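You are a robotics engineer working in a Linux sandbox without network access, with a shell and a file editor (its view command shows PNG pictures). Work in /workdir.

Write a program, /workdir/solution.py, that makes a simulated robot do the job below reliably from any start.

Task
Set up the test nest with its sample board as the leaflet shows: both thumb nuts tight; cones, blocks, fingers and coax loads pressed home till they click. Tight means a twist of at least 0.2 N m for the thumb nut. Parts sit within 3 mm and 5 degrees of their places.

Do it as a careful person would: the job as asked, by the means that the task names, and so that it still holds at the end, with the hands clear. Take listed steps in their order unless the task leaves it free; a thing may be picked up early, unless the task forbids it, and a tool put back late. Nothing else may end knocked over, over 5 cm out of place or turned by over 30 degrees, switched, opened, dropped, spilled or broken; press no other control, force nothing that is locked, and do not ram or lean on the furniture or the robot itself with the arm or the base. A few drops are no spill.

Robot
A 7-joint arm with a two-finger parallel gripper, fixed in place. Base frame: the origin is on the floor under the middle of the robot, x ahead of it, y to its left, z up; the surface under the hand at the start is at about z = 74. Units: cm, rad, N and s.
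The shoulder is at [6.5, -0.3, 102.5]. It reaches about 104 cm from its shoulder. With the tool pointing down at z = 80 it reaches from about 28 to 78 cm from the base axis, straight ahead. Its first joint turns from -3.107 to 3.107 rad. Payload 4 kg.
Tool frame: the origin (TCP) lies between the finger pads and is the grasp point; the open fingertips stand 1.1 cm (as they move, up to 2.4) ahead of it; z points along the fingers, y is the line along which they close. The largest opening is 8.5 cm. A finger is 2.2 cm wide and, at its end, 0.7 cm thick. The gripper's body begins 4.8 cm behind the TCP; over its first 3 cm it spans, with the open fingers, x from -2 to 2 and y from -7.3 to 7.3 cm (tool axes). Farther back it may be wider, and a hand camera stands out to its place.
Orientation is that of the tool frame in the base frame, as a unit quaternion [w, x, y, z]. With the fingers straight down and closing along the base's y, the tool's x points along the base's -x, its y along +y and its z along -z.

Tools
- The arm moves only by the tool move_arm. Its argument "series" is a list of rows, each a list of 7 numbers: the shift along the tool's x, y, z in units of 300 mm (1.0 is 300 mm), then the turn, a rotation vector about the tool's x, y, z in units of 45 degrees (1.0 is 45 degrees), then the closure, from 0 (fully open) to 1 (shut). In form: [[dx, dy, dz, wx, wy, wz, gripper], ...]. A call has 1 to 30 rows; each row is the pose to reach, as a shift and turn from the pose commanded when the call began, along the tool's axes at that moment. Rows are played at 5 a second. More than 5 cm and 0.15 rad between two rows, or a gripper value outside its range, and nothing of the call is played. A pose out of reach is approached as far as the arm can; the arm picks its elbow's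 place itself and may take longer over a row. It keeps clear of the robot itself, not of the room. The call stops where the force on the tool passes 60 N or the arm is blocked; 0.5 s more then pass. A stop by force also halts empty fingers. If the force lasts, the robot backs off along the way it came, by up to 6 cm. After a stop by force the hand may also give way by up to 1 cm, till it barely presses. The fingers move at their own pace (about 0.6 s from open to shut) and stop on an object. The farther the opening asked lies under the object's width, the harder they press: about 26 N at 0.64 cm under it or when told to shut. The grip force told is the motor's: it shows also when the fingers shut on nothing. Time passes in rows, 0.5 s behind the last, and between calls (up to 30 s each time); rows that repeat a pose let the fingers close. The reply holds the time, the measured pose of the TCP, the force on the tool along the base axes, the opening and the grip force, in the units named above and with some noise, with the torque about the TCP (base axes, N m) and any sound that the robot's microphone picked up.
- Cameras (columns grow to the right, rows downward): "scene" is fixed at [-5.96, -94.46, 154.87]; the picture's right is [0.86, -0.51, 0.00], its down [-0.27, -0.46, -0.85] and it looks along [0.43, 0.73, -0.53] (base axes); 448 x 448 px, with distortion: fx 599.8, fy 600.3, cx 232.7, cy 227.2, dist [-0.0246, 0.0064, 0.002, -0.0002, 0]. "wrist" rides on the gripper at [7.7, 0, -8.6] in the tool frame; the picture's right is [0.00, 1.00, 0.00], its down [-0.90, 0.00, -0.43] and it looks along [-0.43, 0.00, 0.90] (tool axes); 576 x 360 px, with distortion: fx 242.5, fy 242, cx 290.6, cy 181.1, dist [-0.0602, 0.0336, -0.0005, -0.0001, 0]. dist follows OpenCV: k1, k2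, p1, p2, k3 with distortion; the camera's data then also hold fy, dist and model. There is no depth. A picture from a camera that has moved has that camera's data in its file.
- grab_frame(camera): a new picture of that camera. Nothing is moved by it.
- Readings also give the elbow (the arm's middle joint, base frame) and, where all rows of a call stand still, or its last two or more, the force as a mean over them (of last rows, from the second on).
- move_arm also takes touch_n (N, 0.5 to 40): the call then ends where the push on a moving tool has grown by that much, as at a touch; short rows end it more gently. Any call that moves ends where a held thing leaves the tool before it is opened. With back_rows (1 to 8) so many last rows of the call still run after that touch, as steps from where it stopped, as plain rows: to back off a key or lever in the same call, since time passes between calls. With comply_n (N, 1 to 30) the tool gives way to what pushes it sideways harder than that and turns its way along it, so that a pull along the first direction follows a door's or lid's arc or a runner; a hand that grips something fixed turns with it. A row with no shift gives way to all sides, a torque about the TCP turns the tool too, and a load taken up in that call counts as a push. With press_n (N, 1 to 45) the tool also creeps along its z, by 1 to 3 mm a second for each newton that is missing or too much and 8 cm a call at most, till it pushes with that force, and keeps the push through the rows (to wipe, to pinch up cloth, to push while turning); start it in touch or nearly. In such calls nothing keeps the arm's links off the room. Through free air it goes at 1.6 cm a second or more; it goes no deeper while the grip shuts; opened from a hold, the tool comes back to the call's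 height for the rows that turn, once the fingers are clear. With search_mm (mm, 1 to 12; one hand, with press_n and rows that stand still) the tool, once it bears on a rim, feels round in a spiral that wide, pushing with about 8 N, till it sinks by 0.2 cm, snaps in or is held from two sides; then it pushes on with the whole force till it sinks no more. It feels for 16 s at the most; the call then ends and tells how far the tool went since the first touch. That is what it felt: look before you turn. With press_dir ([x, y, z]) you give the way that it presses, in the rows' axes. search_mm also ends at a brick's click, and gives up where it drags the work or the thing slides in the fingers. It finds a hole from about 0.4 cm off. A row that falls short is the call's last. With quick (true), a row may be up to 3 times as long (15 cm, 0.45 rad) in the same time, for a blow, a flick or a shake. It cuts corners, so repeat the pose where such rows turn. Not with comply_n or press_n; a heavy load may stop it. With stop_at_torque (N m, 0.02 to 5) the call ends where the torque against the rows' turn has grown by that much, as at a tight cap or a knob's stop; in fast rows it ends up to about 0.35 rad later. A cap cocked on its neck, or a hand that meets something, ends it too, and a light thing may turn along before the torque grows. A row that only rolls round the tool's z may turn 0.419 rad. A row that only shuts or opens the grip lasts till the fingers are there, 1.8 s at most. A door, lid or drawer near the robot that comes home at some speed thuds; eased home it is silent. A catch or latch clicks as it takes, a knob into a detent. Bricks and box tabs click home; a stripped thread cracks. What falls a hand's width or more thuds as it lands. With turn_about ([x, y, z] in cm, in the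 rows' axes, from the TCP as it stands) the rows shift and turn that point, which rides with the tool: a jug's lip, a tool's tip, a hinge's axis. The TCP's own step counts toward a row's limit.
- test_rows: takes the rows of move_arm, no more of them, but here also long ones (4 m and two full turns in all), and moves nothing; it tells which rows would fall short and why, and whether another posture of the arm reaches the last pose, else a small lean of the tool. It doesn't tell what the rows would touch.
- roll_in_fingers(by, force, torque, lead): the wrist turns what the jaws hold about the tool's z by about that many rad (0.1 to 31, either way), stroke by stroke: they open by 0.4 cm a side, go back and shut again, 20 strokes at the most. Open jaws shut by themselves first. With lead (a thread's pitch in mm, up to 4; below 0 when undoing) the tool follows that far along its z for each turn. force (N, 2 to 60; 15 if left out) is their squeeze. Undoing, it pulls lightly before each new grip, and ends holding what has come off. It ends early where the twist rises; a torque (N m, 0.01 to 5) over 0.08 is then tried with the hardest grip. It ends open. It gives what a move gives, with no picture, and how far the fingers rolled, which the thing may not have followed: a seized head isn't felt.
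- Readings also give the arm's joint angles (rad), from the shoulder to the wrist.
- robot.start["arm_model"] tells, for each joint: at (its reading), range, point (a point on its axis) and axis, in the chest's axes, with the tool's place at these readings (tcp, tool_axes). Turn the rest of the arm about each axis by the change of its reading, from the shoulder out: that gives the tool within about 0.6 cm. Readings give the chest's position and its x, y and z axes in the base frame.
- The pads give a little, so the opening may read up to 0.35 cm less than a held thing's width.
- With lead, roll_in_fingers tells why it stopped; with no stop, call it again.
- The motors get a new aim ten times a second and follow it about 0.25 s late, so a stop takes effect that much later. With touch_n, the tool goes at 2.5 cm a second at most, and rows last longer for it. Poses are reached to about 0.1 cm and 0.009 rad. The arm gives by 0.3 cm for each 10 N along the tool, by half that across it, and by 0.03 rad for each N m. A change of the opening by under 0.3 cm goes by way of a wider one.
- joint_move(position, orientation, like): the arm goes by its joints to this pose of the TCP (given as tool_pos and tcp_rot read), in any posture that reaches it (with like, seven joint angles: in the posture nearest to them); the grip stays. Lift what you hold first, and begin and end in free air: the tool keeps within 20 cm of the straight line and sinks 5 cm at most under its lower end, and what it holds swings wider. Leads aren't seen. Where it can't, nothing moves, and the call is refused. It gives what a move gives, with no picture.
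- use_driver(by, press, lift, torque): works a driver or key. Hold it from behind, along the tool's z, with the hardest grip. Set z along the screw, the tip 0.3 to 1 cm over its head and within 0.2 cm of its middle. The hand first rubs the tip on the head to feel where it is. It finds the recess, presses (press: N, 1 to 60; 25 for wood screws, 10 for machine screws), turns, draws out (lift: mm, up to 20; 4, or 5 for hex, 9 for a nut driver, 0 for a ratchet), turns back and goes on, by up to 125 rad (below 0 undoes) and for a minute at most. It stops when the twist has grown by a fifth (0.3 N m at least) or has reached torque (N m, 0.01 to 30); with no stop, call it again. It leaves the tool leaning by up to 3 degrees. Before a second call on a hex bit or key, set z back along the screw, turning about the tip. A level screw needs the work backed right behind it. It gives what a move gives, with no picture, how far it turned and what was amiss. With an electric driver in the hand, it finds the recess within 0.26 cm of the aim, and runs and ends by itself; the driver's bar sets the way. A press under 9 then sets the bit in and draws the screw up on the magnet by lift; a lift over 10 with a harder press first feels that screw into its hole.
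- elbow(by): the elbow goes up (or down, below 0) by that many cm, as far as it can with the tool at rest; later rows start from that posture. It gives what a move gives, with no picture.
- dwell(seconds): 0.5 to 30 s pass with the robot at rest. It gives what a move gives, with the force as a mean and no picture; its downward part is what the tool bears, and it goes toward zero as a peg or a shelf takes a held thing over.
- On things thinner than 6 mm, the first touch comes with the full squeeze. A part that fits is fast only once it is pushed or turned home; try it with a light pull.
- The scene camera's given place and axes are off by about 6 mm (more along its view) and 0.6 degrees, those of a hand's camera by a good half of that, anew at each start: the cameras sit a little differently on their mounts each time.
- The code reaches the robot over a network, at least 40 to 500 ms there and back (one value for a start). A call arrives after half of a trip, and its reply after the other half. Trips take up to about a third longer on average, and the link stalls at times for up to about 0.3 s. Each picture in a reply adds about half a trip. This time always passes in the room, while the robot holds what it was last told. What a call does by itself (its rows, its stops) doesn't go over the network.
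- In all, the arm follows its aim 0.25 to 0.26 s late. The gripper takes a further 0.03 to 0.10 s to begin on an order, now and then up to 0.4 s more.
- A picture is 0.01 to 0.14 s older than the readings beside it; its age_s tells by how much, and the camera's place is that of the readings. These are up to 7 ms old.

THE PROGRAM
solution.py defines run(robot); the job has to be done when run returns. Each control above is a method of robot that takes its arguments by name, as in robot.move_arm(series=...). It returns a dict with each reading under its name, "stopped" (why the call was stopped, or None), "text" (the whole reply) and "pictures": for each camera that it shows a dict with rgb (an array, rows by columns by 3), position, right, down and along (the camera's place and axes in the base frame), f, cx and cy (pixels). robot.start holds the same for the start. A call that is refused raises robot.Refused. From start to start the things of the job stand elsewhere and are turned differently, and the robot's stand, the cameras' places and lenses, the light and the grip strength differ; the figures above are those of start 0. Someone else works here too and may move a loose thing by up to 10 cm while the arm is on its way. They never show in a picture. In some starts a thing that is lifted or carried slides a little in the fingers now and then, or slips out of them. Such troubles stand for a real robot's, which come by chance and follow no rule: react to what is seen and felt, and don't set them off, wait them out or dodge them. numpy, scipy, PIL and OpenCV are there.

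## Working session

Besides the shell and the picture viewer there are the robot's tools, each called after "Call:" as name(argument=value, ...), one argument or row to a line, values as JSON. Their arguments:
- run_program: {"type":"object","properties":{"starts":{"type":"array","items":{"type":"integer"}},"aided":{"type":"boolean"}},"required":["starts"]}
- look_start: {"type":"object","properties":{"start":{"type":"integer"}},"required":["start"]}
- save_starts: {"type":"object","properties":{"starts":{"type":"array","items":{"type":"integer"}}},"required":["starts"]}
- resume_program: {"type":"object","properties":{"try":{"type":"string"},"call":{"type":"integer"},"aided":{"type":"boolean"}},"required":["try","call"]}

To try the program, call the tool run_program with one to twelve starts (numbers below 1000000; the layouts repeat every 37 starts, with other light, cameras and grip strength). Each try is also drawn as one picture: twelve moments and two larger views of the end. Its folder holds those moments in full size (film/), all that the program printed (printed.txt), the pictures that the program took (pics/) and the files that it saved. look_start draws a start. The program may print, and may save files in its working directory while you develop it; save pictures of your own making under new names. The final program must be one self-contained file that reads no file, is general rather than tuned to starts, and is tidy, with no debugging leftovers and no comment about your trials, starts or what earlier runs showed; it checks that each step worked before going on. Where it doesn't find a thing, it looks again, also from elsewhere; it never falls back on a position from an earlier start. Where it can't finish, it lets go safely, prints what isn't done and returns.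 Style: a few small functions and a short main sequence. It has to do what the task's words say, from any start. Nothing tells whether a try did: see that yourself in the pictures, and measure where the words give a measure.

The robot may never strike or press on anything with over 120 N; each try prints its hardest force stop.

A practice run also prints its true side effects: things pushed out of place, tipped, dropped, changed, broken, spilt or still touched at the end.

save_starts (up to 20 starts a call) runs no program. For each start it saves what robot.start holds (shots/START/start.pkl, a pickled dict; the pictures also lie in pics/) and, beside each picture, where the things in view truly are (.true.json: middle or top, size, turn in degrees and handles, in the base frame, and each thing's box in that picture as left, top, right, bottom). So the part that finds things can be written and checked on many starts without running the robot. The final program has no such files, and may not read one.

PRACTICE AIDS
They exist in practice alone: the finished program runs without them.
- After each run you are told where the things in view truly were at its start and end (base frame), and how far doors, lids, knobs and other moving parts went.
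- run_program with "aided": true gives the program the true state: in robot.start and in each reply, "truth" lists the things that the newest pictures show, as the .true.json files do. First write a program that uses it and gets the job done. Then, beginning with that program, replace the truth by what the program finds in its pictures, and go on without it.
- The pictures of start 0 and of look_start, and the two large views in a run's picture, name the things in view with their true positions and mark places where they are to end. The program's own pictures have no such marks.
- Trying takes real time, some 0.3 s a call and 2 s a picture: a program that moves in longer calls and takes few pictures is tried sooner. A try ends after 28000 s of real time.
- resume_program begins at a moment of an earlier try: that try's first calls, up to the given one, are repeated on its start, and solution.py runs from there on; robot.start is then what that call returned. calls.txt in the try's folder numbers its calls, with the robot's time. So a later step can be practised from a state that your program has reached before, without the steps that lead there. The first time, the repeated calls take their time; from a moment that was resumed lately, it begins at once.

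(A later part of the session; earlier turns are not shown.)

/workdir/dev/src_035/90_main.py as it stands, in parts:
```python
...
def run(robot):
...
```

Call:
run_program(
  starts=[748,750,752,754,758,761,763,765,769,773],
)

```text
start 748: the program ran to its end; ended at 1704 s after 655 calls; force stops 0; side effects: none; picture: runs/036_start748/film.png
truly, at the start (base frame, cm): test nest base middle [46.5, 10.0, 79.3], turned -90.0 degrees; sample board middle [31.5, -25.9, 76.2], turned -154.0 degrees; spacer sleeve middle [26.6, 43.1, 76.5], turned 9.0 degrees; spacer sleeve middle [33.1, 4.1, 76.5], turned -79.0 degrees; press plate middle [44.5, -20.5, 76.0], turned -90.0 degrees; guide cone middle [32.0, 48.0, 78.8], turned -90.0 degrees; guide cone middle [32.0, 43.0, 78.8], turned -90.0 degrees; guide cone middle [32.0, 38.0, 78.8], turned -90.0 degrees; guide cone middle [32.0, 33.0, 78.8], turned -90.0 degrees; probe block middle [74.9, 36.7, 75.3], turned 174.0 degrees; probe block middle [34.3, 13.0, 75.3], turned -130.0 degrees; probe block middle [48.7, 33.5, 75.3], turned 167.0 degrees; probe block middle [58.3, 16.5, 75.3], turned 66.0 degrees; thumb nut middle [59.2, -0.4, 74.7], turned -73.0 degrees; thumb nut middle [44.9, -38.4, 74.7], turned -74.0 degrees; push finger middle [57.7, 25.5, 74.7], turned -61.0 degrees
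truly, at the end (base frame, cm): test nest base middle [46.5, 10.0, 79.3], turned -90.0 degrees; sample board middle [46.5, 10.0, 80.7], turned -90.0 degrees; spacer sleeve middle [46.5, -0.5, 79.9], turned -50.0 degrees; press plate middle [46.5, 10.1, 82.8], turned -90.0 degrees; guide cone middle [44.5, 3.6, 78.8], turned -150.0 degrees; guide cone middle [44.5, 16.4, 78.8], turned -120.0 degrees; thumb nut middle [46.5, 20.5, 83.9], turned -58.0 degrees; thumb nut middle [46.5, -0.5, 83.9], turned -45.0 degrees; push finger middle [45.2, 5.7, 82.5], turned -121.0 degrees; push finger middle [47.8, 5.7, 82.5], turned -152.0 degrees; push finger middle [45.2, 14.5, 82.5], turned -90.0 degrees; push finger middle [47.8, 14.5, 82.5], turned 15.0 degrees; coax load middle [41.5, 13.0, 78.9], turned -22.0 degrees; coax load middle [41.4, 7.0, 79.0], turned -112.0 degrees; leaflet middle [75.0, 7.1, 87.3], turned -90.0 degrees
The test nest is set up.

start 750: the program ran to its end; ended at 1643 s after 687 calls; force stops 0; side effects: none; picture: runs/036_start750/film.png
truly, at the start (base frame, cm): test nest base middle [52.8, 13.0, 79.3], turned -110.0 degrees; sample board middle [63.7, -31.9, 74.6], turned 140.0 degrees; spacer sleeve middle [29.6, 47.5, 76.5], turned 20.0 degrees; spacer sleeve middle [52.8, 49.7, 76.5], turned -144.0 degrees; press plate middle [49.5, -15.5, 76.0], turned -90.0 degrees; guide cone middle [37.0, 53.0, 78.8], turned -90.0 degrees; guide cone middle [37.0, 48.0, 78.8], turned -90.0 degrees; guide cone middle [37.0, 43.0, 78.8], turned -90.0 degrees; guide cone middle [37.0, 38.0, 78.8], turned -90.0 degrees; probe block middle [35.4, 13.6, 75.3], turned 81.0 degrees; probe block middle [66.3, 43.4, 75.3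], turned -151.0 degrees; probe block middle [61.1, 57.5, 75.3], turned 50.0 degrees; probe block middle [57.0, 33.3, 75.3], turned -35.0 degrees; thumb nut middle [67.0, 7.4, 74.7], turned -58.0 degrees; thumb nut middle [39.9, -27.8, 74.7], turned -19.0 degrees; push finger middle [53.6, 59.0, 74.7], turned -23.0 degrees
truly, at the end (base frame, cm): test nest base middle [52.8, 13.0, 79.3], turned -111.0 degrees; sample board middle [52.9, 13.0, 80.7], turned -111.0 degrees; spacer sleeve middle [49.2, 3.2, 79.9], turned -44.0 degrees; spacer sleeve middle [56.5, 22.8, 79.9], turned -163.0 degrees; press plate middle [52.8, 13.1, 82.8], turned -111.0 degrees; guide cone middle [53.2, 19.7, 78.8], turned -125.0 degrees; guide cone middle [48.7, 7.7, 78.8], turned -126.0 degrees; thumb nut middle [49.1, 3.2, 83.9], turned -85.0 degrees; thumb nut middle [56.5, 22.9, 83.9], turned 19.0 degrees; push finger middle [52.5, 8.5, 82.5], turned -125.0 degrees; push finger middle [50.0, 9.4, 82.5], turned 57.0 degrees; push finger middle [53.2, 17.7, 82.5], turned 37.0 degrees; push finger middle [55.6, 16.7, 82.5], turned 20.0 degrees; coax load middle [49.2, 17.6, 78.9], turned 108.0 degrees; coax load middle [47.1, 12.0, 78.9], turned 28.0 degrees; leaflet middle [82.9, 21.1, 87.3], turned -84.0 degrees
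The test nest is set up.

start 752: the program ran to its end; ended at 1352 s after 614 calls; force stops 0; side effects: none; picture: runs/036_start752/film.png
truly, at the start (base frame, cm): test nest base middle [46.5, 10.0, 79.3], turned -90.0 degrees; sample board middle [62.8, -26.0, 74.6], turned 144.0 degrees; spacer sleeve middle [31.9, 8.9, 76.5], turned 100.0 degrees; spacer sleeve middle [49.2, 46.7, 76.5], turned 138.0 degrees; press plate middle [44.5, -20.5, 76.0], turned -90.0 degrees; guide cone middle [32.0, 48.0, 78.8], turned -90.0 degrees; guide cone middle [32.0, 43.0, 78.8], turned -90.0 degrees; guide cone middle [32.0, 38.0, 78.8], turned -90.0 degrees; guide cone middle [32.0, 33.0, 78.8], turned -90.0 degrees; probe block middle [59.9, 18.8, 75.3], turned -78.0 degrees; probe block middle [47.4, 32.9, 75.3], turned 135.0 degrees; probe block middle [71.8, 45.8, 75.3], turned -145.0 degrees; probe block middle [34.4, 22.6, 75.3], turned 107.0 degrees; thumb nut middle [32.3, -6.9, 74.7], turned 95.0 degrees; thumb nut middle [55.8, -18.7, 74.7], turned 63.0 degrees; push finger middle [51.6, 28.9, 74.7], turned -7.0 degrees
truly, at the end (base frame, cm): test nest base middle [46.5, 10.0, 79.3], turned -90.0 degrees; sample board middle [46.5, 10.0, 80.7], turned -90.0 degrees; spacer sleeve middle [46.5, -0.6, 79.9], turned 85.0 degrees; spacer sleeve middle [46.6, 20.5, 79.9], turned 127.0 degrees; press plate middle [46.6, 10.0, 82.8], turned -90.0 degrees; guide cone middle [44.5, 3.6, 78.8], turned -150.0 degrees; guide cone middle [44.5, 16.4, 78.8], turned -120.0 degrees; thumb nut middle [46.5, -0.5, 83.9], turned 89.0 degrees; thumb nut middle [46.5, 20.5, 83.9], turned 84.0 degrees; push finger middle [45.3, 5.6, 82.5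], turned -69.0 degrees; push finger middle [47.9, 5.6, 82.5], turned -75.0 degrees; push finger middle [45.3, 14.4, 82.5], turned -120.0 degrees; push finger middle [47.9, 14.4, 82.5], turned -76.0 degrees; coax load middle [41.5, 7.0, 78.9], turned 67.0 degrees; coax load middle [41.5, 13.0, 78.9], turned 113.0 degrees; leaflet middle [76.0, 9.0, 87.3], turned -94.0 degrees
The test nest is set up.

start 754: the program ran to its end; ended at 1243 s after 530 calls; force stops 0; side effects: none; picture: runs/036_start754/film.png
truly, at the start (base frame, cm): test nest base middle [56.4, -8.0, 79.3], turned 172.0 degrees; sample board middle [43.8, -32.7, 76.2], turned -103.0 degrees; spacer sleeve middle [57.8, 16.2, 76.5], turned -10.0 degrees; spacer sleeve middle [40.3, 9.7, 76.5], turned 18.0 degrees; press plate middle [54.5, -30.5, 76.0], turned -90.0 degrees; guide cone middle [42.0, 38.0, 78.8], turned -90.0 degrees; guide cone middle [42.0, 33.0, 78.8], turned -90.0 degrees; guide cone middle [42.0, 28.0, 78.8], turned -90.0 degrees; guide cone middle [42.0, 23.0, 78.8], turned -90.0 degrees; probe block middle [55.5, 32.6, 75.3], turned -78.0 degrees; probe block middle [35.4, 15.6, 75.3], turned 42.0 degrees; probe block middle [36.7, 24.5, 75.3], turned -151.0 degrees; probe block middle [45.3, 46.5, 75.3], turned -79.0 degrees; thumb nut middle [72.6, -26.7, 74.7], turned -124.0 degrees; thumb nut middle [37.3, -28.5, 74.7], turned -174.0 degrees; push finger middle [63.6, 32.4, 74.7], turned 23.0 degrees
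truly, at the end (base frame, cm): test nest base middle [56.4, -8.0, 79.3], turned 172.0 degrees; sample board middle [56.4, -8.0, 80.7], turned 172.0 degrees; spacer sleeve middle [46.0, -6.5, 79.9], turned -32.0 degrees; spacer sleeve middle [66.8, -9.5, 79.9], turned -4.0 degrees; press plate middle [56.4, -8.0, 82.8], turned -9.0 degrees; guide cone middle [63.0, -7.0, 78.8], turned -145.0 degrees; guide cone middle [50.3, -5.1, 78.8], turned -129.0 degrees; thumb nut middle [66.8, -9.5, 83.9], turned -144.0 degrees; thumb nut middle [46.0, -6.5, 83.9], turned 154.0 degrees; push finger middle [52.3, -6.1, 82.5], turned -5.0 degrees; push finger middle [51.9, -8.6, 82.5], turned 126.0 degrees; push finger middle [60.6, -10.0, 82.5], turned -167.0 degrees; push finger middle [61.0, -7.4, 82.5], turned -146.0 degrees; coax load middle [54.1, -2.6, 78.9], turned -1.0 degrees; coax load middle [60.1, -3.5, 78.9], turned -146.0 degrees; leaflet middle [88.3, 2.8, 87.3], turned -87.0 degrees
The test nest is set up.

start 758: the program ran to its end; ended at 1285 s after 573 calls; force stops 0; side effects: none; picture: runs/036_start758/film.png
truly, at the start (base frame, cm): test nest base middle [54.1, -1.3, 79.3], turned 169.0 degrees; sample board middle [41.4, -20.5, 76.2], turned 88.0 degrees; spacer sleeve middle [62.6, 35.4, 76.5], turned 82.0 degrees; spacer sleeve middle [56.8, 33.0, 76.5], turned -122.0 degrees; press plate middle [49.5, -25.5, 76.0], turned -90.0 degrees; guide cone middle [37.0, 43.0, 78.8], turned -90.0 degrees; guide cone middle [37.0, 38.0, 78.8], turned -90.0 degrees; guide cone middle [37.0, 33.0, 78.8], turned -90.0 degrees; guide cone middle [37.0, 28.0, 78.8], turned -90.0 degrees; probe block middle [31.9, 35.4, 75.3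], turned 115.0 degrees; probe block middle [60.8, 42.6, 75.3], turned -82.0 degrees; probe block middle [46.8, 19.1, 75.3], turned 177.0 degrees; probe block middle [45.7, 10.9, 75.3], turned 62.0 degrees; thumb nut middle [64.7, -29.3, 74.7], turned 34.0 degrees; thumb nut middle [50.5, -47.7, 74.7], turned -18.0 degrees; push finger middle [63.9, 23.4, 74.7], turned 63.0 degrees
truly, at the end (base frame, cm): test nest base middle [54.0, -1.3, 79.3], turned 169.0 degrees; sample board middle [54.0, -1.3, 80.7], turned 169.0 degrees; spacer sleeve middle [43.8, 0.7, 79.9], turned 57.0 degrees; spacer sleeve middle [64.3, -3.4, 79.9], turned -166.0 degrees; press plate middle [54.1, -1.3, 82.8], turned -11.0 degrees; guide cone middle [47.4, -2.1, 78.8], turned -146.0 degrees; guide cone middle [59.9, -4.5, 78.8], turned -147.0 degrees; guide cone middle [48.2, 1.9, 78.8], turned -131.0 degrees; guide cone middle [60.7, -0.6, 78.8], turned -132.0 degrees; probe block middle [57.7, -2.1, 78.7], turned 169.0 degrees; probe block middle [55.3, -1.6, 78.7], turned 169.0 degrees; probe block middle [52.8, -1.1, 78.7], turned 169.0 degrees; probe block middle [50.4, -0.6, 78.7], turned -11.0 degrees; thumb nut middle [64.3, -3.4, 83.9], turned 28.0 degrees; thumb nut middle [43.7, 0.7, 83.9], turned 1.0 degrees; push finger middle [58.7, -0.9, 82.5], turned -176.0 degrees
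The test nest is set up.

start 761: the program ran to its end; ended at 1331 s after 579 calls; force stops 0; side effects: none; picture: runs/036_start761/film.png
truly, at the start (base frame, cm): test nest base middle [55.0, 7.9, 79.3], turned -116.0 degrees; sample board middle [66.2, -30.8, 74.6], turned 5.0 degrees; spacer sleeve middle [36.5, 18.5, 76.5], turned 39.0 degrees; spacer sleeve middle [56.5, 32.5, 76.5], turned 141.0 degrees; press plate middle [54.5, -20.5, 76.0], turned -90.0 degrees; guide cone middle [42.0, 48.0, 78.8], turned -90.0 degrees; guide cone middle [42.0, 43.0, 78.8], turned -90.0 degrees; guide cone middle [42.0, 38.0, 78.8], turned -90.0 degrees; guide cone middle [42.0, 33.0, 78.8], turned -90.0 degrees; probe block middle [70.4, 19.6, 75.3], turned 130.0 degrees; probe block middle [52.5, 25.5, 75.3], turned -87.0 degrees; probe block middle [54.2, 39.0, 75.3], turned 49.0 degrees; probe block middle [35.3, 27.6, 75.3], turned -125.0 degrees; thumb nut middle [66.9, -16.4, 74.7], turned 172.0 degrees; thumb nut middle [84.1, -12.8, 74.7], turned 163.0 degrees; push finger middle [70.3, 25.7, 74.7], turned 33.0 degrees
truly, at the end (base frame, cm): test nest base middle [55.0, 7.9, 79.3], turned -116.0 degrees; sample board middle [55.0, 7.8, 80.7], turned -116.0 degrees; spacer sleeve middle [59.7, 17.3, 79.9], turned 28.0 degrees; spacer sleeve middle [50.4, -1.5, 79.9], turned 100.0 degrees; press plate middle [55.0, 7.9, 82.8], turned -116.0 degrees; guide cone middle [50.4, 3.0, 78.8], turned -132.0 degrees; guide cone middle [56.1, 14.5, 78.8], turned -117.0 degrees; thumb nut middle [59.7, 17.3, 83.9], turned -177.0 degrees; thumb nut middle [50.3, -1.5, 83.9], turned 156.0 degrees; push finger middle [54.2, 3.4,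 82.5], turned -46.0 degrees; push finger middle [55.7, 12.4, 82.5], turned -103.0 degrees; push finger middle [51.8, 4.5, 82.5], turned -84.0 degrees; push finger middle [58.1, 11.3, 82.5], turned -103.0 degrees; coax load middle [49.2, 7.4, 78.9], turned -4.0 degrees; coax load middle [51.9, 12.8, 78.9], turned -94.0 degrees; leaflet middle [85.9, 18.7, 87.3], turned -92.0 degrees
The test nest is set up.

start 763: the program ran to its end; ended at 1310 s after 572 calls; force stops 0; side effects: none; picture: runs/036_start763/film.png
truly, at the start (base frame, cm): test nest base middle [46.5, 5.0, 79.3], turned -90.0 degrees; sample board middle [30.2, -23.6, 75.7], turned -136.0 degrees; spacer sleeve middle [69.4, 26.9, 76.5], turned 179.0 degrees; spacer sleeve middle [61.0, 20.5, 76.5], turned 89.0 degrees; press plate middle [44.4, -25.4, 76.0], turned -88.0 degrees; guide cone middle [32.0, 43.0, 78.8], turned -90.0 degrees; guide cone middle [32.0, 38.0, 78.8], turned -90.0 degrees; guide cone middle [32.0, 33.0, 78.8], turned -90.0 degrees; guide cone middle [32.0, 28.0, 78.8], turned -90.0 degrees; probe block middle [51.5, 37.5, 75.3], turned 139.0 degrees; probe block middle [52.7, 52.2, 75.3], turned -8.0 degrees; probe block middle [33.8, -9.6, 75.3], turned -29.0 degrees; probe block middle [59.5, 39.8, 75.3], turned 158.0 degrees; thumb nut middle [60.9, -14.8, 74.7], turned -31.0 degrees; thumb nut middle [61.0, -0.8, 74.7], turned 162.0 degrees; push finger middle [40.4, 26.3, 74.7], turned 25.0 degrees
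truly, at the end (base frame, cm): test nest base middle [46.5, 5.0, 79.3], turned -90.0 degrees; sample board middle [46.6, 5.0, 80.7], turned -90.0 degrees; spacer sleeve middle [46.5, -5.5, 79.9], turned 134.0 degrees; press plate middle [46.5, 5.0, 82.8], turned -90.0 degrees; guide cone middle [44.5, -1.4, 78.8], turned -150.0 degrees; guide cone middle [44.5, 11.4, 78.8], turned -120.0 degrees; thumb nut middle [46.6, 15.5, 83.9], turned -34.0 degrees; thumb nut middle [46.5, -5.5, 83.9], turned 135.0 degrees; push finger middle [47.8, 0.6, 82.5], turned -75.0 degrees; push finger middle [47.8, 9.4, 82.5], turned -106.0 degrees; push finger middle [45.2, 9.4, 82.5], turned -121.0 degrees; push finger middle [45.2, 0.6, 82.5], turned -45.0 degrees; coax load middle [41.5, 8.0, 78.9], turned -131.0 degrees; coax load middle [41.5, 2.0, 78.9], turned 40.0 degrees; leaflet middle [78.2, 0.2, 87.3], turned -93.0 degrees
The test nest is set up.

start 765: the program ran to its end; ended at 1840 s after 699 calls; force stops 0; side effects: none; picture: runs/036_start765/film.png
truly, at the start (base frame, cm): test nest base middle [61.5, 0.0, 79.3], turned -90.0 degrees; sample board middle [47.8, -27.2, 76.0], turned -93.0 degrees; spacer sleeve middle [72.7, 32.0, 76.5], turned -91.0 degrees; spacer sleeve middle [71.4, 20.5, 76.5], turned 140.0 degrees; press plate middle [59.5, -30.5, 76.0], turned -90.0 degrees; guide cone middle [47.0, 38.0, 78.8], turned -90.0 degrees; guide cone middle [47.0, 33.0, 78.8], turned -90.0 degrees; guide cone middle [47.0, 28.0, 78.8], turned -90.0 degrees; guide cone middle [47.0, 23.0, 78.8], turned -90.0 degrees; probe block middle [60.4, 49.4, 75.3], turned -115.0 degrees; probe block middle [41.2, 23.9, 75.3], turned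 -140.0 degrees; probe block middle [52.0, 9.9, 75.3], turned 25.0 degrees; probe block middle [41.4, 36.2, 75.3], turned -14.0 degrees; thumb nut middle [69.9, -34.7, 74.7], turned -70.0 degrees; thumb nut middle [46.4, -6.9, 74.7], turned 72.0 degrees; push finger middle [60.4, 16.3, 74.7], turned 83.0 degrees
truly, at the end (base frame, cm): test nest base middle [61.5, 0.0, 79.3], turned -90.0 degrees; sample board middle [61.5, 0.0, 80.7], turned -90.0 degrees; spacer sleeve middle [61.5, -10.5, 79.9], turned -128.0 degrees; press plate middle [61.5, 0.1, 82.8], turned -90.0 degrees; guide cone middle [59.5, 6.4, 78.8], turned -120.0 degrees; guide cone middle [59.5, -6.4, 78.8], turned -120.0 degrees; thumb nut middle [61.5, -10.5, 83.9], turned -79.0 degrees; thumb nut middle [61.5, 10.5, 83.9], turned 60.0 degrees; push finger middle [62.8, -4.3, 82.5], turned 1.0 degrees; push finger middle [60.2, -4.3, 82.5], turned 180.0 degrees; push finger middle [62.8, 4.5, 82.5], turned -142.0 degrees; push finger middle [60.2, 4.5, 82.5], turned -135.0 degrees; coax load middle [56.6, 3.0, 79.0], turned -22.0 degrees; coax load middle [56.5, -3.0, 78.9], turned -112.0 degrees; leaflet middle [89.5, 5.2, 87.3], turned -83.0 degrees
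The test nest is set up.

start 769: the program ran to its end; ended at 1339 s after 604 calls; force stops 0; side effects: none; picture: runs/036_start769/film.png
truly, at the start (base frame, cm): test nest base middle [53.7, 5.8, 79.3], turned -4.0 degrees; sample board middle [49.7, -28.9, 76.0], turned 90.0 degrees; spacer sleeve middle [43.6, 18.8, 76.5], turned 167.0 degrees; press plate middle [59.5, -25.5, 76.0], turned -90.0 degrees; guide cone middle [47.0, 43.0, 78.8], turned -90.0 degrees; guide cone middle [47.0, 38.0, 78.8], turned -90.0 degrees; guide cone middle [47.0, 33.0, 78.8], turned -90.0 degrees; guide cone middle [47.0, 28.0, 78.8], turned -90.0 degrees; probe block middle [73.1, 9.5, 75.3], turned 16.0 degrees; probe block middle [66.3, -11.4, 75.3], turned -38.0 degrees; probe block middle [45.2, 55.3, 75.3], turned 110.0 degrees; thumb nut middle [85.2, -33.4, 74.7], turned 92.0 degrees; thumb nut middle [79.8, -40.0, 74.7], turned 55.0 degrees; push finger middle [67.1, 20.4, 74.7], turned 7.0 degrees; push finger middle [42.3, 30.2, 74.7], turned 42.0 degrees; push finger middle [40.0, 46.9, 74.7], turned -155.0 degrees
truly, at the end (base frame, cm): test nest base middle [53.7, 5.8, 79.3], turned -3.0 degrees; sample board middle [53.7, 5.7, 80.7], turned -3.0 degrees; spacer sleeve middle [64.2, 5.1, 79.9], turned 67.0 degrees; spacer sleeve middle [43.3, 6.4, 79.9], turned 149.0 degrees; press plate middle [53.8, 5.7, 82.8], turned -4.0 degrees; guide cone middle [47.2, 4.1, 78.8], turned -124.0 degrees; guide cone middle [60.0, 3.4, 78.8], turned -124.0 degrees; probe block middle [50.0, 6.0, 78.7], turned -3.0 degrees; thumb nut middle [64.2, 5.1, 83.9], turned 100.0 degrees; thumb nut middle [43.2, 6.4, 83.9], turned 88.0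 degrees; push finger middle [49.3, 4.7, 82.5], turned -122.0 degrees; push finger middle [58.2, 6.8, 82.5], turned 160.0 degrees; push finger middle [49.4, 7.3, 82.5], turned -109.0 degrees; push finger middle [58.1, 4.2, 82.5], turned -139.0 degrees; coax load middle [50.4, 0.9, 78.9], turned -27.0 degrees; coax load middle [56.4, 0.6, 78.9], turned 63.0 degrees
The test nest is set up.

start 773: the program ran to its end; ended at 1396 s after 588 calls; force stops 0; side effects: none; picture: runs/036_start773/film.png
truly, at the start (base frame, cm): test nest base middle [59.2, -5.5, 79.3], turned -90.0 degrees; sample board middle [41.9, -39.5, 76.1], turned -72.0 degrees; spacer sleeve middle [64.7, 14.9, 76.5], turned -45.0 degrees; spacer sleeve middle [55.6, 23.0, 76.5], turned 74.0 degrees; press plate middle [54.5, -35.5, 76.0], turned -90.0 degrees; guide cone middle [42.0, 33.0, 78.8], turned -90.0 degrees; guide cone middle [42.0, 28.0, 78.8], turned -90.0 degrees; guide cone middle [42.0, 23.0, 78.8], turned -90.0 degrees; guide cone middle [42.0, 18.0, 78.8], turned -90.0 degrees; probe block middle [39.8, 7.7, 75.3], turned -34.0 degrees; probe block middle [53.3, 29.4, 75.3], turned 47.0 degrees; probe block middle [49.2, 41.8, 75.3], turned 57.0 degrees; probe block middle [61.3, 32.2, 75.3], turned -176.0 degrees; thumb nut middle [72.8, -1.2, 74.7], turned 164.0 degrees; thumb nut middle [39.8, -23.1, 74.7], turned 116.0 degrees; push finger middle [36.0, 31.9, 74.7], turned -162.0 degrees
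truly, at the end (base frame, cm): test nest base middle [59.2, -5.5, 79.3], turned -90.0 degrees; sample board middle [59.2, -5.6, 80.7], turned -90.0 degrees; spacer sleeve middle [59.2, -16.1, 79.9], turned -75.0 degrees; spacer sleeve middle [59.3, 4.9, 79.9], turned 59.0 degrees; press plate middle [59.3, -5.6, 82.8], turned -90.0 degrees; guide cone middle [57.3, 0.9, 78.8], turned -135.0 degrees; guide cone middle [57.2, -11.9, 78.8], turned -136.0 degrees; thumb nut middle [59.2, -16.0, 83.9], turned 137.0 degrees; thumb nut middle [59.3, 5.0, 83.9], turned 133.0 degrees; push finger middle [58.0, -1.2, 82.5], turned 164.0 degrees; push finger middle [60.6, -10.0, 82.5], turned 133.0 degrees; push finger middle [58.0, -10.0, 82.5], turned 135.0 degrees; push finger middle [60.6, -1.2, 82.5], turned -17.0 degrees; coax load middle [54.2, -8.5, 78.9], turned 101.0 degrees; coax load middle [54.3, -2.5, 78.9], turned -24.0 degrees; leaflet middle [88.6, -6.8, 87.3], turned -84.0 degrees
The test nest is set up.
```

```bash
cd /workdir && cp solution.py dev/solution_036.py && ls runs/036_start748 runs/036_start748/film | head -40 && head -5 runs/036_start748/calls.txt && for s in 748 750 752 754 758 761 763 765 769 773; do echo $s $(cat runs/036_start$s/printed.txt) rolls $(grep -c roll_in runs/036_start$s/calls.txt); done
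```

```text
runs/036_start748:
calls.txt
film
film.png
pics
printed.txt
solution.py

runs/036_start748/film:
00_0s.png
01_39s.png
02_113s.png
03_160s.png
04_258s.png
05_360s.png
06_550s.png
07_795s.png
08_1022s.png
09_1216s.png
10_1495s.png
11_1704s.png
1 1.0 s move_arm
2 8.1 s joint_move
3 9.2 s move_arm
4 9.7 s grab_frame
5 11.8 s move_arm
748 The test nest is set up. rolls 6
750 The test nest is set up. rolls 6
752 The test nest is set up. rolls 6
754 The test nest is set up. rolls 6
758 The test nest is set up. rolls 6
761 The test nest is set up. rolls 6
763 The test nest is set up. rolls 6
765 The test nest is set up. rolls 7
769 The test nest is set up. rolls 6
773 The test nest is set up. rolls 6
```

View /workdir/runs/036_start748/film.png

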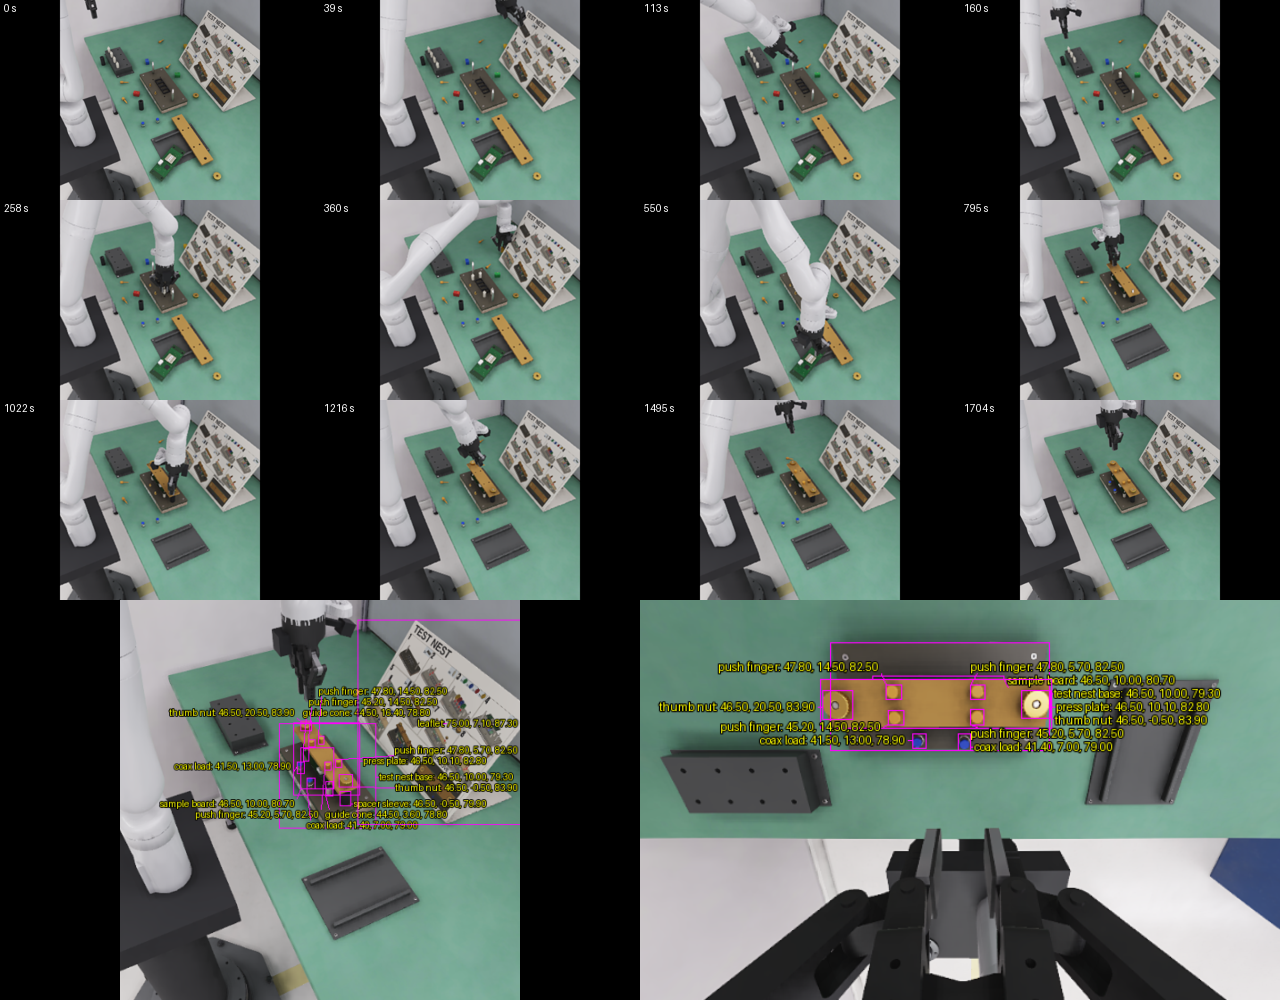

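```bash
cd /workdir && ls runs/036_start748/pics | head -6; ls runs/036_start748/pics | wc -l; cat runs/036_start748/pics/$(ls runs/036_start748/pics | grep json | sed -n 10p); echo; python3 - <<'E'
import re
for s in (748,750,752,754,758,761,763,765,769,773):
    L=[l.split() for l in open(f'/workdir/runs/036_start{s}/calls.txt')]
    code={'move_arm':'m','joint_move':'j','grab_frame':'G','roll_in_fingers':'R'}
    print(s,len(L),sum(l[3]=='grab_frame' for l in L))
    if s in (748,750,765,754): print(''.join(code[l[3]] for l in L))
E
```

```text
000_scene.json
000_scene.png
000_wrist.json
000_wrist.png
005_wrist.json
005_wrist.png
276
{"position": [53.77, -42.14, 116.12], "right": [-0.6594, -0.7518, 0.0023], "down": [-0.7511, 0.6589, 0.0412], "along": [-0.0324, 0.0254, -0.9991], "f": 242.5, "cx": 290.6, "cy": 181.1, "fy": 242.0, "dist": [-0.0602, 0.0336, -0.0005, -0.0001, 0], "model": "radial", "age_s": 0.05}
748 655 136
mjmGmGmGmGmGmGmGmGmGmGmGmGmGmGjjmGmGjmGmjGmGmjGmmGmjmGjmmmGGjmmmmmmmjjmGmjmGjmmmGGjmmmmmmmjmGmjmGjmmmGGjmmmmmmmGmjmGjmmmGGjmmmmmmmjjjmGmmjGmGmjGjjmGmjjGmjjmGmjmGjmmmjjmGjmmmmmjGmjmGjmmmGGjmmmmmmmGmjmGjmmmGGjmmmmmmmjmGmjmGjmmmGGjmmmmmmmGmjmGjmmmGGjmmmmmmmjjmGjGmGmjmGjmmmGGjmmmmmGmjmGjmmmGGjmmmmGmmjjmGmjmGjmmmGGjmmmmGmmjmGmjmGjmmmGGjmmmmmjmGmjmGjmmmGGjmmRRRmmmmjjmmmjjmGmjmGjmmmGGjmmRRRmmmmjjjmmmjmGmjmGjmmmjmGjmmmmmGmjmGjmmmjjGmGjmmmmmjmmmmmmGmjmGjmmmGjmmmmmGmjmGjmmmjjGmGjmmmmmjmmmmmmGmjmGjmmmjjmGjmmmmmjmGmjmGjmmmjjGmGjmmmmmjmmmmmmGjjGjmGmjmGjmmmjmGjmmmmGjmGjGjmGjGjjmGmmGmjmGjmmmjjGmGjmmmmmjmmmmmmGmjmGjmmmGGjmmmmmmmGmjmGjmmmGjmmmmmGmjmGjmmmGGjmmmmmmm
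750 687 149
mjmGmGmGmGmGmGmGmGmGmGmGmGmGjjmGmGjmGmjGmGmjjGmmGmjmGjmmmGGjmmmmmmmGmjmGjmmmjmGGjmmmmmmmGmjmGjmmmGGjmmmmmmmGmjmGjmmmGGjmmmmmmmGmjmGmmGjmGjGjmGjGjjjmGmjjjmGmjmGjmmmGGjmmmmmmmmGmjmGjmmmjjmGjmmmmmjGmjmGjmmmGGjmmmmmmmjmmmmmmGmjmGjmmmjjmGjmmmmmjGmjmGjmmmGGjmmmmmmmjmGmjmGjmmmGGjmmmmmmmjGjGjmGmjmGjmmmmmmmjGmGjGmmGmGmGmGmGmGmGmGmGmGmGmGmGjmGjGjjmGmmGjGjmGmjmGjmmmGGjmmmmmjjmGmjmGjmmmGGjmmmmGmmGmjmGjmmmGGjmmmmGmmGmjmGjmmmGGjmmmmmjjmGmjmGjmmmGGjmRRRmmmmjmmmmGmjmGjmmmGGjmRRRmmmmjjjmmmmjmGmjmGjmmmjGmGjmmmmmjmmmmmmGmjmGjmmmjjmGjmmmmmGmjmGjmmmjjGmGjmmmmmjmmmmmjmGmjmGjmmmjmGjmmmmmGmjmGjmmmjjGmGjmmmmmjmmmmmjmGmjmGjmmmGjmmmmmjjmGmjmGjmmmjjGjmGjmmmmmjmmmmmjmGmjmGjmmmGGjmmmmmmmmmGmjmGjmmmGGjmmmmmmm
752 614 121
754 530 109
mjmGmGmGmGmGmGmGmGmGmGmGmGmGjjmGmGjmGmjGmGmjjGmmGmjmGjmmmGGjmmmmmmmmGmjmGjmmmGGjmmmmmmmGmjmGjmmmGGjmmmmmmmGmjmGjmmmGGjmmmmmmmjmGmjmGjmmmGGjmmmmmmmGmjmGjmmmGGjmmmmmmmjmGmjmGjmmmGGjmmmmmmmGmjmGjmmmjjmGGjmmmmmmmjGjGmGmjmGjmmmjmGGjmmmmmGmjmGjmmmGGjmmmmGmmGmjmGjmmmGGjmmmmGmmGmjmGjmmmjmGGjmmmmmmGmjmGjmmmGGjmRRRmmmmjmmmmGmjmGjmmmGGjmRRRmmmmjjjmmmjjmGmjmGjmmmjjGmGjmmmmmjmmmmmmjjmGmjmGjmmmjjGmGjmmmmmjmmmmmjmGmjmGjmmmjGjmmmmmGmjmGjmmmjjGmGjmmmmmjmmmmmjmGmjmGjmmmjmGjmmmmmGmjmGjmmmjjGmGjmmmmmjmmmmmjmGmjmGjmmmGGjmmmmmmmGmjmGjmmmGGjmmmmmm
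758 573 119
761 579 121
763 572 115
765 699 143
mjmGmGmGmGmGmGmGmGmGmGmGjjmGmGjmGmGjmGmjjGmmGmjmGjmmmjmGGjmmmmmmmjmGmjmGjmmmGGjmmmmmmmGmjmGjmmmGGjmmmmmmmjmGmjmGjmmmGGjmmmmmmmjmGmjmGjmmmjmGjmmmmmjGmjmGjmmmGGjmmmmmmmjmGmjmGjmmmjmGGjmmmmmmmGmjmGjmmmjmGGjmmmmmmmjjmGmjmGjmmmGGjmmmmmmmGjGmGmjmGjmmmmmmmGjmGjGjmGjGjjmGmmGjGmGmjmGjmmmGGjmmmmmGmjmGjmmmGGjmmmmGmmGmjmGjmmmGjmmmmmGmjmGjmmmGGjmmmmGmmjmGmjmGjmmmGGjmmmmmjmGmjmGjmmmGGjmmRRRmmmmjmmmmGmjmGjmmmGjmmmmmGmjmGjmmmGGjmRRRRmmmmjjmmmjjmGmjmGjmmmjmGjmmmmmGmjmGjmmmjjGmGjmmmmmjmmmmmjmGmjmGjmmmjjmGjmmmmmGmjmGjmmmjjGmGjmmmmmjmmmmmjmGmjmGmmjGmGjGjmGjGmjjGmmGmjmGjmmmjmGjmmmmmjmGmjmGjmmmjGmGjmmmmmjmmmmmjjmGmjmGjmmmjmGjmmmmmjmGmjmGjmmmjGmGjmmmmmjmmmmmjmGmjmGjmmmGGjmmmmmmmmGmjmGjmmmGjmmmmmGmjmGjmmmGGjmmmmmm
769 604 123
773 588 119
```

```bash
cd /workdir && cat > dev/sheet.py <<'E'
import sys,glob,os
from PIL import Image,ImageDraw
def sheet(run,lo,hi,out,cols=4,scale=0.62):
    fs=[f for f in sorted(glob.glob(f'runs/{run}/pics/*_wrist.png')) if lo<=int(os.path.basename(f)[:3])<=hi]
    w,h=int(576*scale),int(360*scale)
    S=Image.new('RGB',(w*cols,h*((len(fs)+cols-1)//cols)))
    for k,f in enumerate(fs):
        im=Image.open(f).convert('RGB').resize((w,h)); ImageDraw.Draw(im).text((3,3),os.path.basename(f)[:3],fill=(255,0,0))
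        S.paste(im,(k%cols*w,k//cols*h))
    S.save(out); print(out,len(fs))
if __name__=='__main__': sheet(sys.argv[1],int(sys.argv[2]),int(sys.argv[3]),sys.argv[4])
E
python3 - <<'E'
import re
code={'move_arm':'m','joint_move':'j','grab_frame':'G','roll_in_fingers':'R'}
for s in (748,750,752,754,758,761,763,765,769,773):
    L=[l.split() for l in open(f'/workdir/runs/036_start{s}/calls.txt')]
    t=''.join(code[l[3]] for l in L)
    # runs of pictures with no grasp in between = a search
    hits=[(m.start()+1,m.end()) for m in re.finditer(r'(?:G[jm]{1,3}){5,}',t) if m.start()>40]
    print(s,hits,'grasps',len(re.findall('GmjmGjmmm',t)), 'missed',[m.start() for m in re.finditer('GmjmGjmmmmm',t)])
    if s in (752,758,761,763,769,773): print(t)
E
ls runs/036_start750/pics | grep png | tr '\n' ' ' | sed 's/_wrist.png//g' | cut -c1-700
```

```text
748 [(135, 155), (558, 582)] grasps 26 missed []
750 [(127, 147), (301, 356)] grasps 26 missed [286]
752 [] grasps 26 missed []
mjmGmGmGmGmGmGmGmGmGmGmGmGmGjjmGmGjmGmjGmGmjGmmGmjmGjmmmGGjmmmmmmmjjmGmjmGjmmmGGjmmmmmmmjmGmjmGjmmmGGjmmmmmmmGmjmGjmmmGGjmmmmmmmGmjmGjmmmGGjmmmmmmmGmjmGjmmmGGjmmmmmmmGmjmGjmmmjjmGjmmmmmjGmjmGjmmmGGjmmmmmmmGmjmGjmmmjmGGjmmmmmmmjGjGjmGmjmGjmmmjmGGjmmmmmGmjmGjmmmGGjmmmmGmmjmGmjmGjmmmGGjmmmmGmmjmGmjmGjmmmGGjmmmmmmjmGmjmGjmmmGGjmRRRmmmmjjmmmjmGmjmGjmmmGGjmmRRRmmmmjjjmmmjmGmjmGjmmmjjmGjmmmmmGmjmGjmmmjjGmGjmmmmmjmmmmmjjmGmjmGjmmmGjmmmmmGmjmGjmmmjjGmGjmmmmmjmmmmmjjmGmjmGjmmmGjmmmmmGmjmGjmmmjjGmGjmmmmmjmmmmmmGmjmGjmmmjmGjmmmmmjjmGmjmGjmmmjjGmGjmmmmmjmmmmmmGmjmGjmmmGGjmmmmmmmjmmmmmmGmjmGjmmmmGjmmmmmGmjmGjmmmGGjmmmmmm
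754 [] grasps 22 missed []
758 [(425, 451)] grasps 23 missed []
mjmGmGmGmGmGmGmGmGmGmGmGmGmGjjmGmGjmGmjGmGmjjGmmGmjmGjmmmGGjmmmmmmmGmjmGjmmmGGjmmmmmmmGmjmGjmmmGGjmmmmmmmGmjmGjmmmGGjmmmmmmmjjmGmjmGjmmmjjmGGjmmmmmmmGmjmGjmmmjjmGGjmmmmmmmGmjmGjmmmGGjmmmmmmmGmjmGjmmmjmGGjmmmmmmmGjGmGmjmGjmmmGGjmmmmmjmmmjmGmjmGjmmmGGjmmmmmmGmmGmjmGjmmmGGjmmmmmGmmGmjmGjmmmjmGGjmmmmmmGmjmGjmmmGGjmRRRmmmmjmmmmGmjmGjmmmGGjmmRRRmmmmjjjmmmmGmjmGjmmmjjGmGjmmmmmjmmmmmmGmjmGjmmmjmGjmmmmmGmjmGjmmmjjGmGjmmmmmjmmmmmmGmmGmGjGjmGjGjjmGmmGmjmGjmmmjGjmmmmmjmGmjmGjmmmjjGmGjmmmmmjmmmmmmGmjmGjmmmGjmmmmmjjmGmjmGjmmmjjGmGjmmmmmjmmmmmjmGmjmGjmmmGGjmmmmmmmGmjmGjmmmGGjmmmmmm
761 [(404, 431)] grasps 24 missed []
mjmGmGmGmGmGmGmGmGmGmGmGmGjjmGmGjmGmjGmGmjjGmmGmjmGjmmmGGjmmmmmmmGmjmGjmmmjmGGjmmmmmmmGmjmGjmmmGGjmmmmmmmGmjmGjmmmGGjmmmmmmmGmjmGjmmmjmGGjmmmmmmmGmjmGjmmmGGjmmmmmmmGmjmGjmmmGGjmmmmmmmGmjmGjmmmGGjmmmmmmmjGjGmGmjmGjmmmjmGGjmmmmmGmjmGjmmmGGjmmmmGmmGmjmGjmmmGGjmmmmmGmmjmGmjmGjmmmGGjmmmmmmGmjmGjmmmGGjmRRRmmmmjmmmmGmjmGjmmmGjmmmmmGmjmGjmmmGGjmRRRmmmmjmmmmjjmGmjmGjmmmjjmGmGjmmmmmjmmmmmmGmjmGjmmmjjmGjmmmmmjmGmmjGmGjGjmGjGjjmGmmGmjmGjmmmjjGmGjmmmmmjmmmmmjjmGmjmGjmmmjjmGjmmmmmGmjmGjmmmjjGmGjmmmmmjmmmmmjmGmjmGjmmmGjmmmmmGmjmGjmmmjjGmGjmmmmmjmmmmmmGmjmGjmmmGGjmmmmmmmGmjmGjmmmGGjmmmmmm
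763 [] grasps 24 missed []
mjmGmGmGmGmGmGmGmGmGmGmGmGmGjjmGmGjmGmjGmGmjGmmGmjmGjmmmjmGGjmmmmmmmjmGmjmGjmmmGGjmmmmmmmjmGmjmGjmmmGGjmmmmmmmGmjmGjmmmGGjmmmmmmmGmjmGjmmmGGjmmmmmmmGmjmGjmmmjjmGGjmmmmmmmjmGmjmGjmmmjmGGjmmmmmmmGmjmGjmmmGGjmmmmmmmjmGjGmGmjmGjmmmGGjmmmmjmGmjmGjmmmGGjmmmmGmmjjmGmjmGjmmmGGjmmmmGmmjmGmjmGjmmmGGjmmmmmjmGmjmGjmmmGGjmRRRmmmmjjjmmmjmGmjmGjmmmGGjmRRRmmmmjjjmmmmGmjmGjmmmGjmmmmmGmjmGjmmmjjGmGjmmmmmjmmmmmjmGmjmGjmmmGjmmmmmGmjmGjmmmjjGmGjmmmmmjmmmmmmjmGmjmGjmmmjmGjmmmmmGmjmGjmmmjjGmGjmmmmmjmmmmmmGmjmGjmmmjjmGjmmmmmjmGmjmGjmmmjjGmGjmmmmmjmmmmmmGmjmGjmmmGGjmmmmmmmGmjmGjmmmGGjmmmmmm
765 [(250, 278), (527, 558)] grasps 29 missed [236]
769 [] grasps 26 missed []
mjmGmGmGmGmGmGmGmGmGmGmGjjmGmGjmGmjGmGmjjGmmGmjmGjmmmGGjmmmmmmmGmjmGjmmmGGjmmmmmmmGmjmGjmmmGGjmmmmmmmGmjmGjmmmGGjmmmmmmmGmjmGjmmmGGjmmmmmmmGmjmGjmmmGGjmmmmmmmGmjmGjmmmGGjmmmmmmmGmjmGjmmmjmGGjmmmmmmmGjGmGmjmGjmmmjmGGjmmmmmjmGmjmGjmmmGGjmmmmGmmGmjmGjmmmGGjmmmmGmmGmjmGjmmmjmGGjmmmmmGmjmGjmmmGjmmmmmGmjmGjmmmGGjmRRRmmmmjjjmmmjjmGmjmGjmmmGjmmmmmGmjmGjmmmGGjmRRRmmmmjmmmjjmGmjmGjmmmGjmmmmmGmjmGjmmmjjGmGjmmmmmjmmmmmmGmjmGjmmmjjmGjmmmmmGmjmGjmmmjjGmGjmmmmmjmmmmmjmGmjmGjmmmjGjmmmmmGmjmGjmmmjjGmGjmmmmmjmmmmmmGmjmGjmmmjmGjmmmmmjmGmjmGjmmmjjGmGjmmmmmjmmmmmjmGmjmGjmmmGGjmmmmmGGjmmmmmGGjmmmmmmmGmjmGjmmmGGjmmmmmmm
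773 [(327, 350)] grasps 23 missed []
mjmGmGmGmGmGmGmGmGmGmGmGmGjjmGmGjmGmjGmGmjjGmmGmjmGjmmmjmGGjmmmmmmmjmGmjmGjmmmGGjmmmmmmmGmjmGjmmmGGjmmmmmmmjmGmjmGjmmmGGjmmmmmmmjmGmjmGjmmmGGjmmmmmmmmjmGmjmGjmmmjmGGjmmmmmmmGmjmGjmmmjjmGGjmmmmmmmGmjmGjmmmjmGGjmmmmmmmGjGjmGmjmGjmmmjmGGjmmmmmjmGmjmGjmmmGGjmmmmGmmjmGmjmGjmmmGGjmmmmGmmGmjmGjmmmjmGGjmmmmmGmjmGjmmmGGjmRRRmmmmjmmmmGmjmGmmGmGjGjmGjGmjjGmjjmGmjmGjmmmGGjmRRRmmmmjjmmmmjmGmjmGjmmmjjGmGjmmmmmjmmmmmjmGmjmGjmmmGjmmmmmjmGmjmGjmmmjjmGmGjmmmmmjmmmmmjjmGmjmGjmmmGjmmmmmGmjmGjmmmjjmGmGjmmmmmjmmmmmjmGmjmGjmmmjmGjmmmmmjmGmjmGjmmmjjmGmGjmmmmmjmmmmmmjjmGmjmGjmmmGGjmmmmmmmGmjmGjmmmGGjmmmmmm
000_scene.png 000 005 007 010 012 014 017 019 021 024 026 028 031 033 039 041 045 049 051 056 060 065 071 072 084 089 097 098 109 113 119 120 131 135 141 142 152 156 160 163 166 169 172 178 185 189 194 195 206 211 219 228 233 238 239 257 261 269 278 282 288 289 301 305 310 311 322 324 328 332 342 344 347 350 352 354 356 358 360 362 364 366 369 371 373 375 378 380 385 388 390 394 398 403 404 414 419 424 425 431 434 438 444 445 451 454 458 463 464 475 479 484 485 503 507 512 513 535 539 545 547 561 565 574 581 585 592 594 610 614 621 628 632 639 641 657 661 666 676 680 687 690 706 710 715 716 727 731 737 738 
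```

```bash
cd /workdir && cat > dev/sheet.py <<'E'
import sys,glob,os
from PIL import Image,ImageDraw
def pick(run,lo,hi):
    L=[l.split() for l in open(f'runs/{run}/calls.txt')]
    G=[(int(l[0]),l[1]) for l in L if l[3]=='grab_frame']
    fs=sorted(glob.glob(f'runs/{run}/pics/*_wrist.png'))[1:]
    assert len(fs)==len(G),(len(fs),len(G))
    return [(f,f'{run[-3:]} call {c} t={t}') for f,(c,t) in zip(fs,G) if lo<=c<=hi]
def sheet(items,out,cols=4,scale=0.66):
    w,h=int(576*scale),int(360*scale)
    S=Image.new('RGB',(w*cols,h*((len(items)+cols-1)//cols)))
    for k,(f,label) in enumerate(items):
        im=Image.open(f).convert('RGB').resize((w,h)); ImageDraw.Draw(im).text((3,3),label,fill=(255,0,0))
        S.paste(im,(k%cols*w,k//cols*h))
    S.save(out); print(out,len(items))
E
python3 - <<'E'
exec(open('/workdir/dev/sheet.py').read())
sheet(pick('036_start750',278,312)+pick('036_start750',345,372),'/tmp/s750.png')
sheet(pick('036_start765',230,296),'/tmp/s765.png')
sheet(pick('036_start748',525,655),'/tmp/s748.png',5,0.54)
E
```

```text
/tmp/s750.png 16
/tmp/s765.png 18
/tmp/s748.png 26
```

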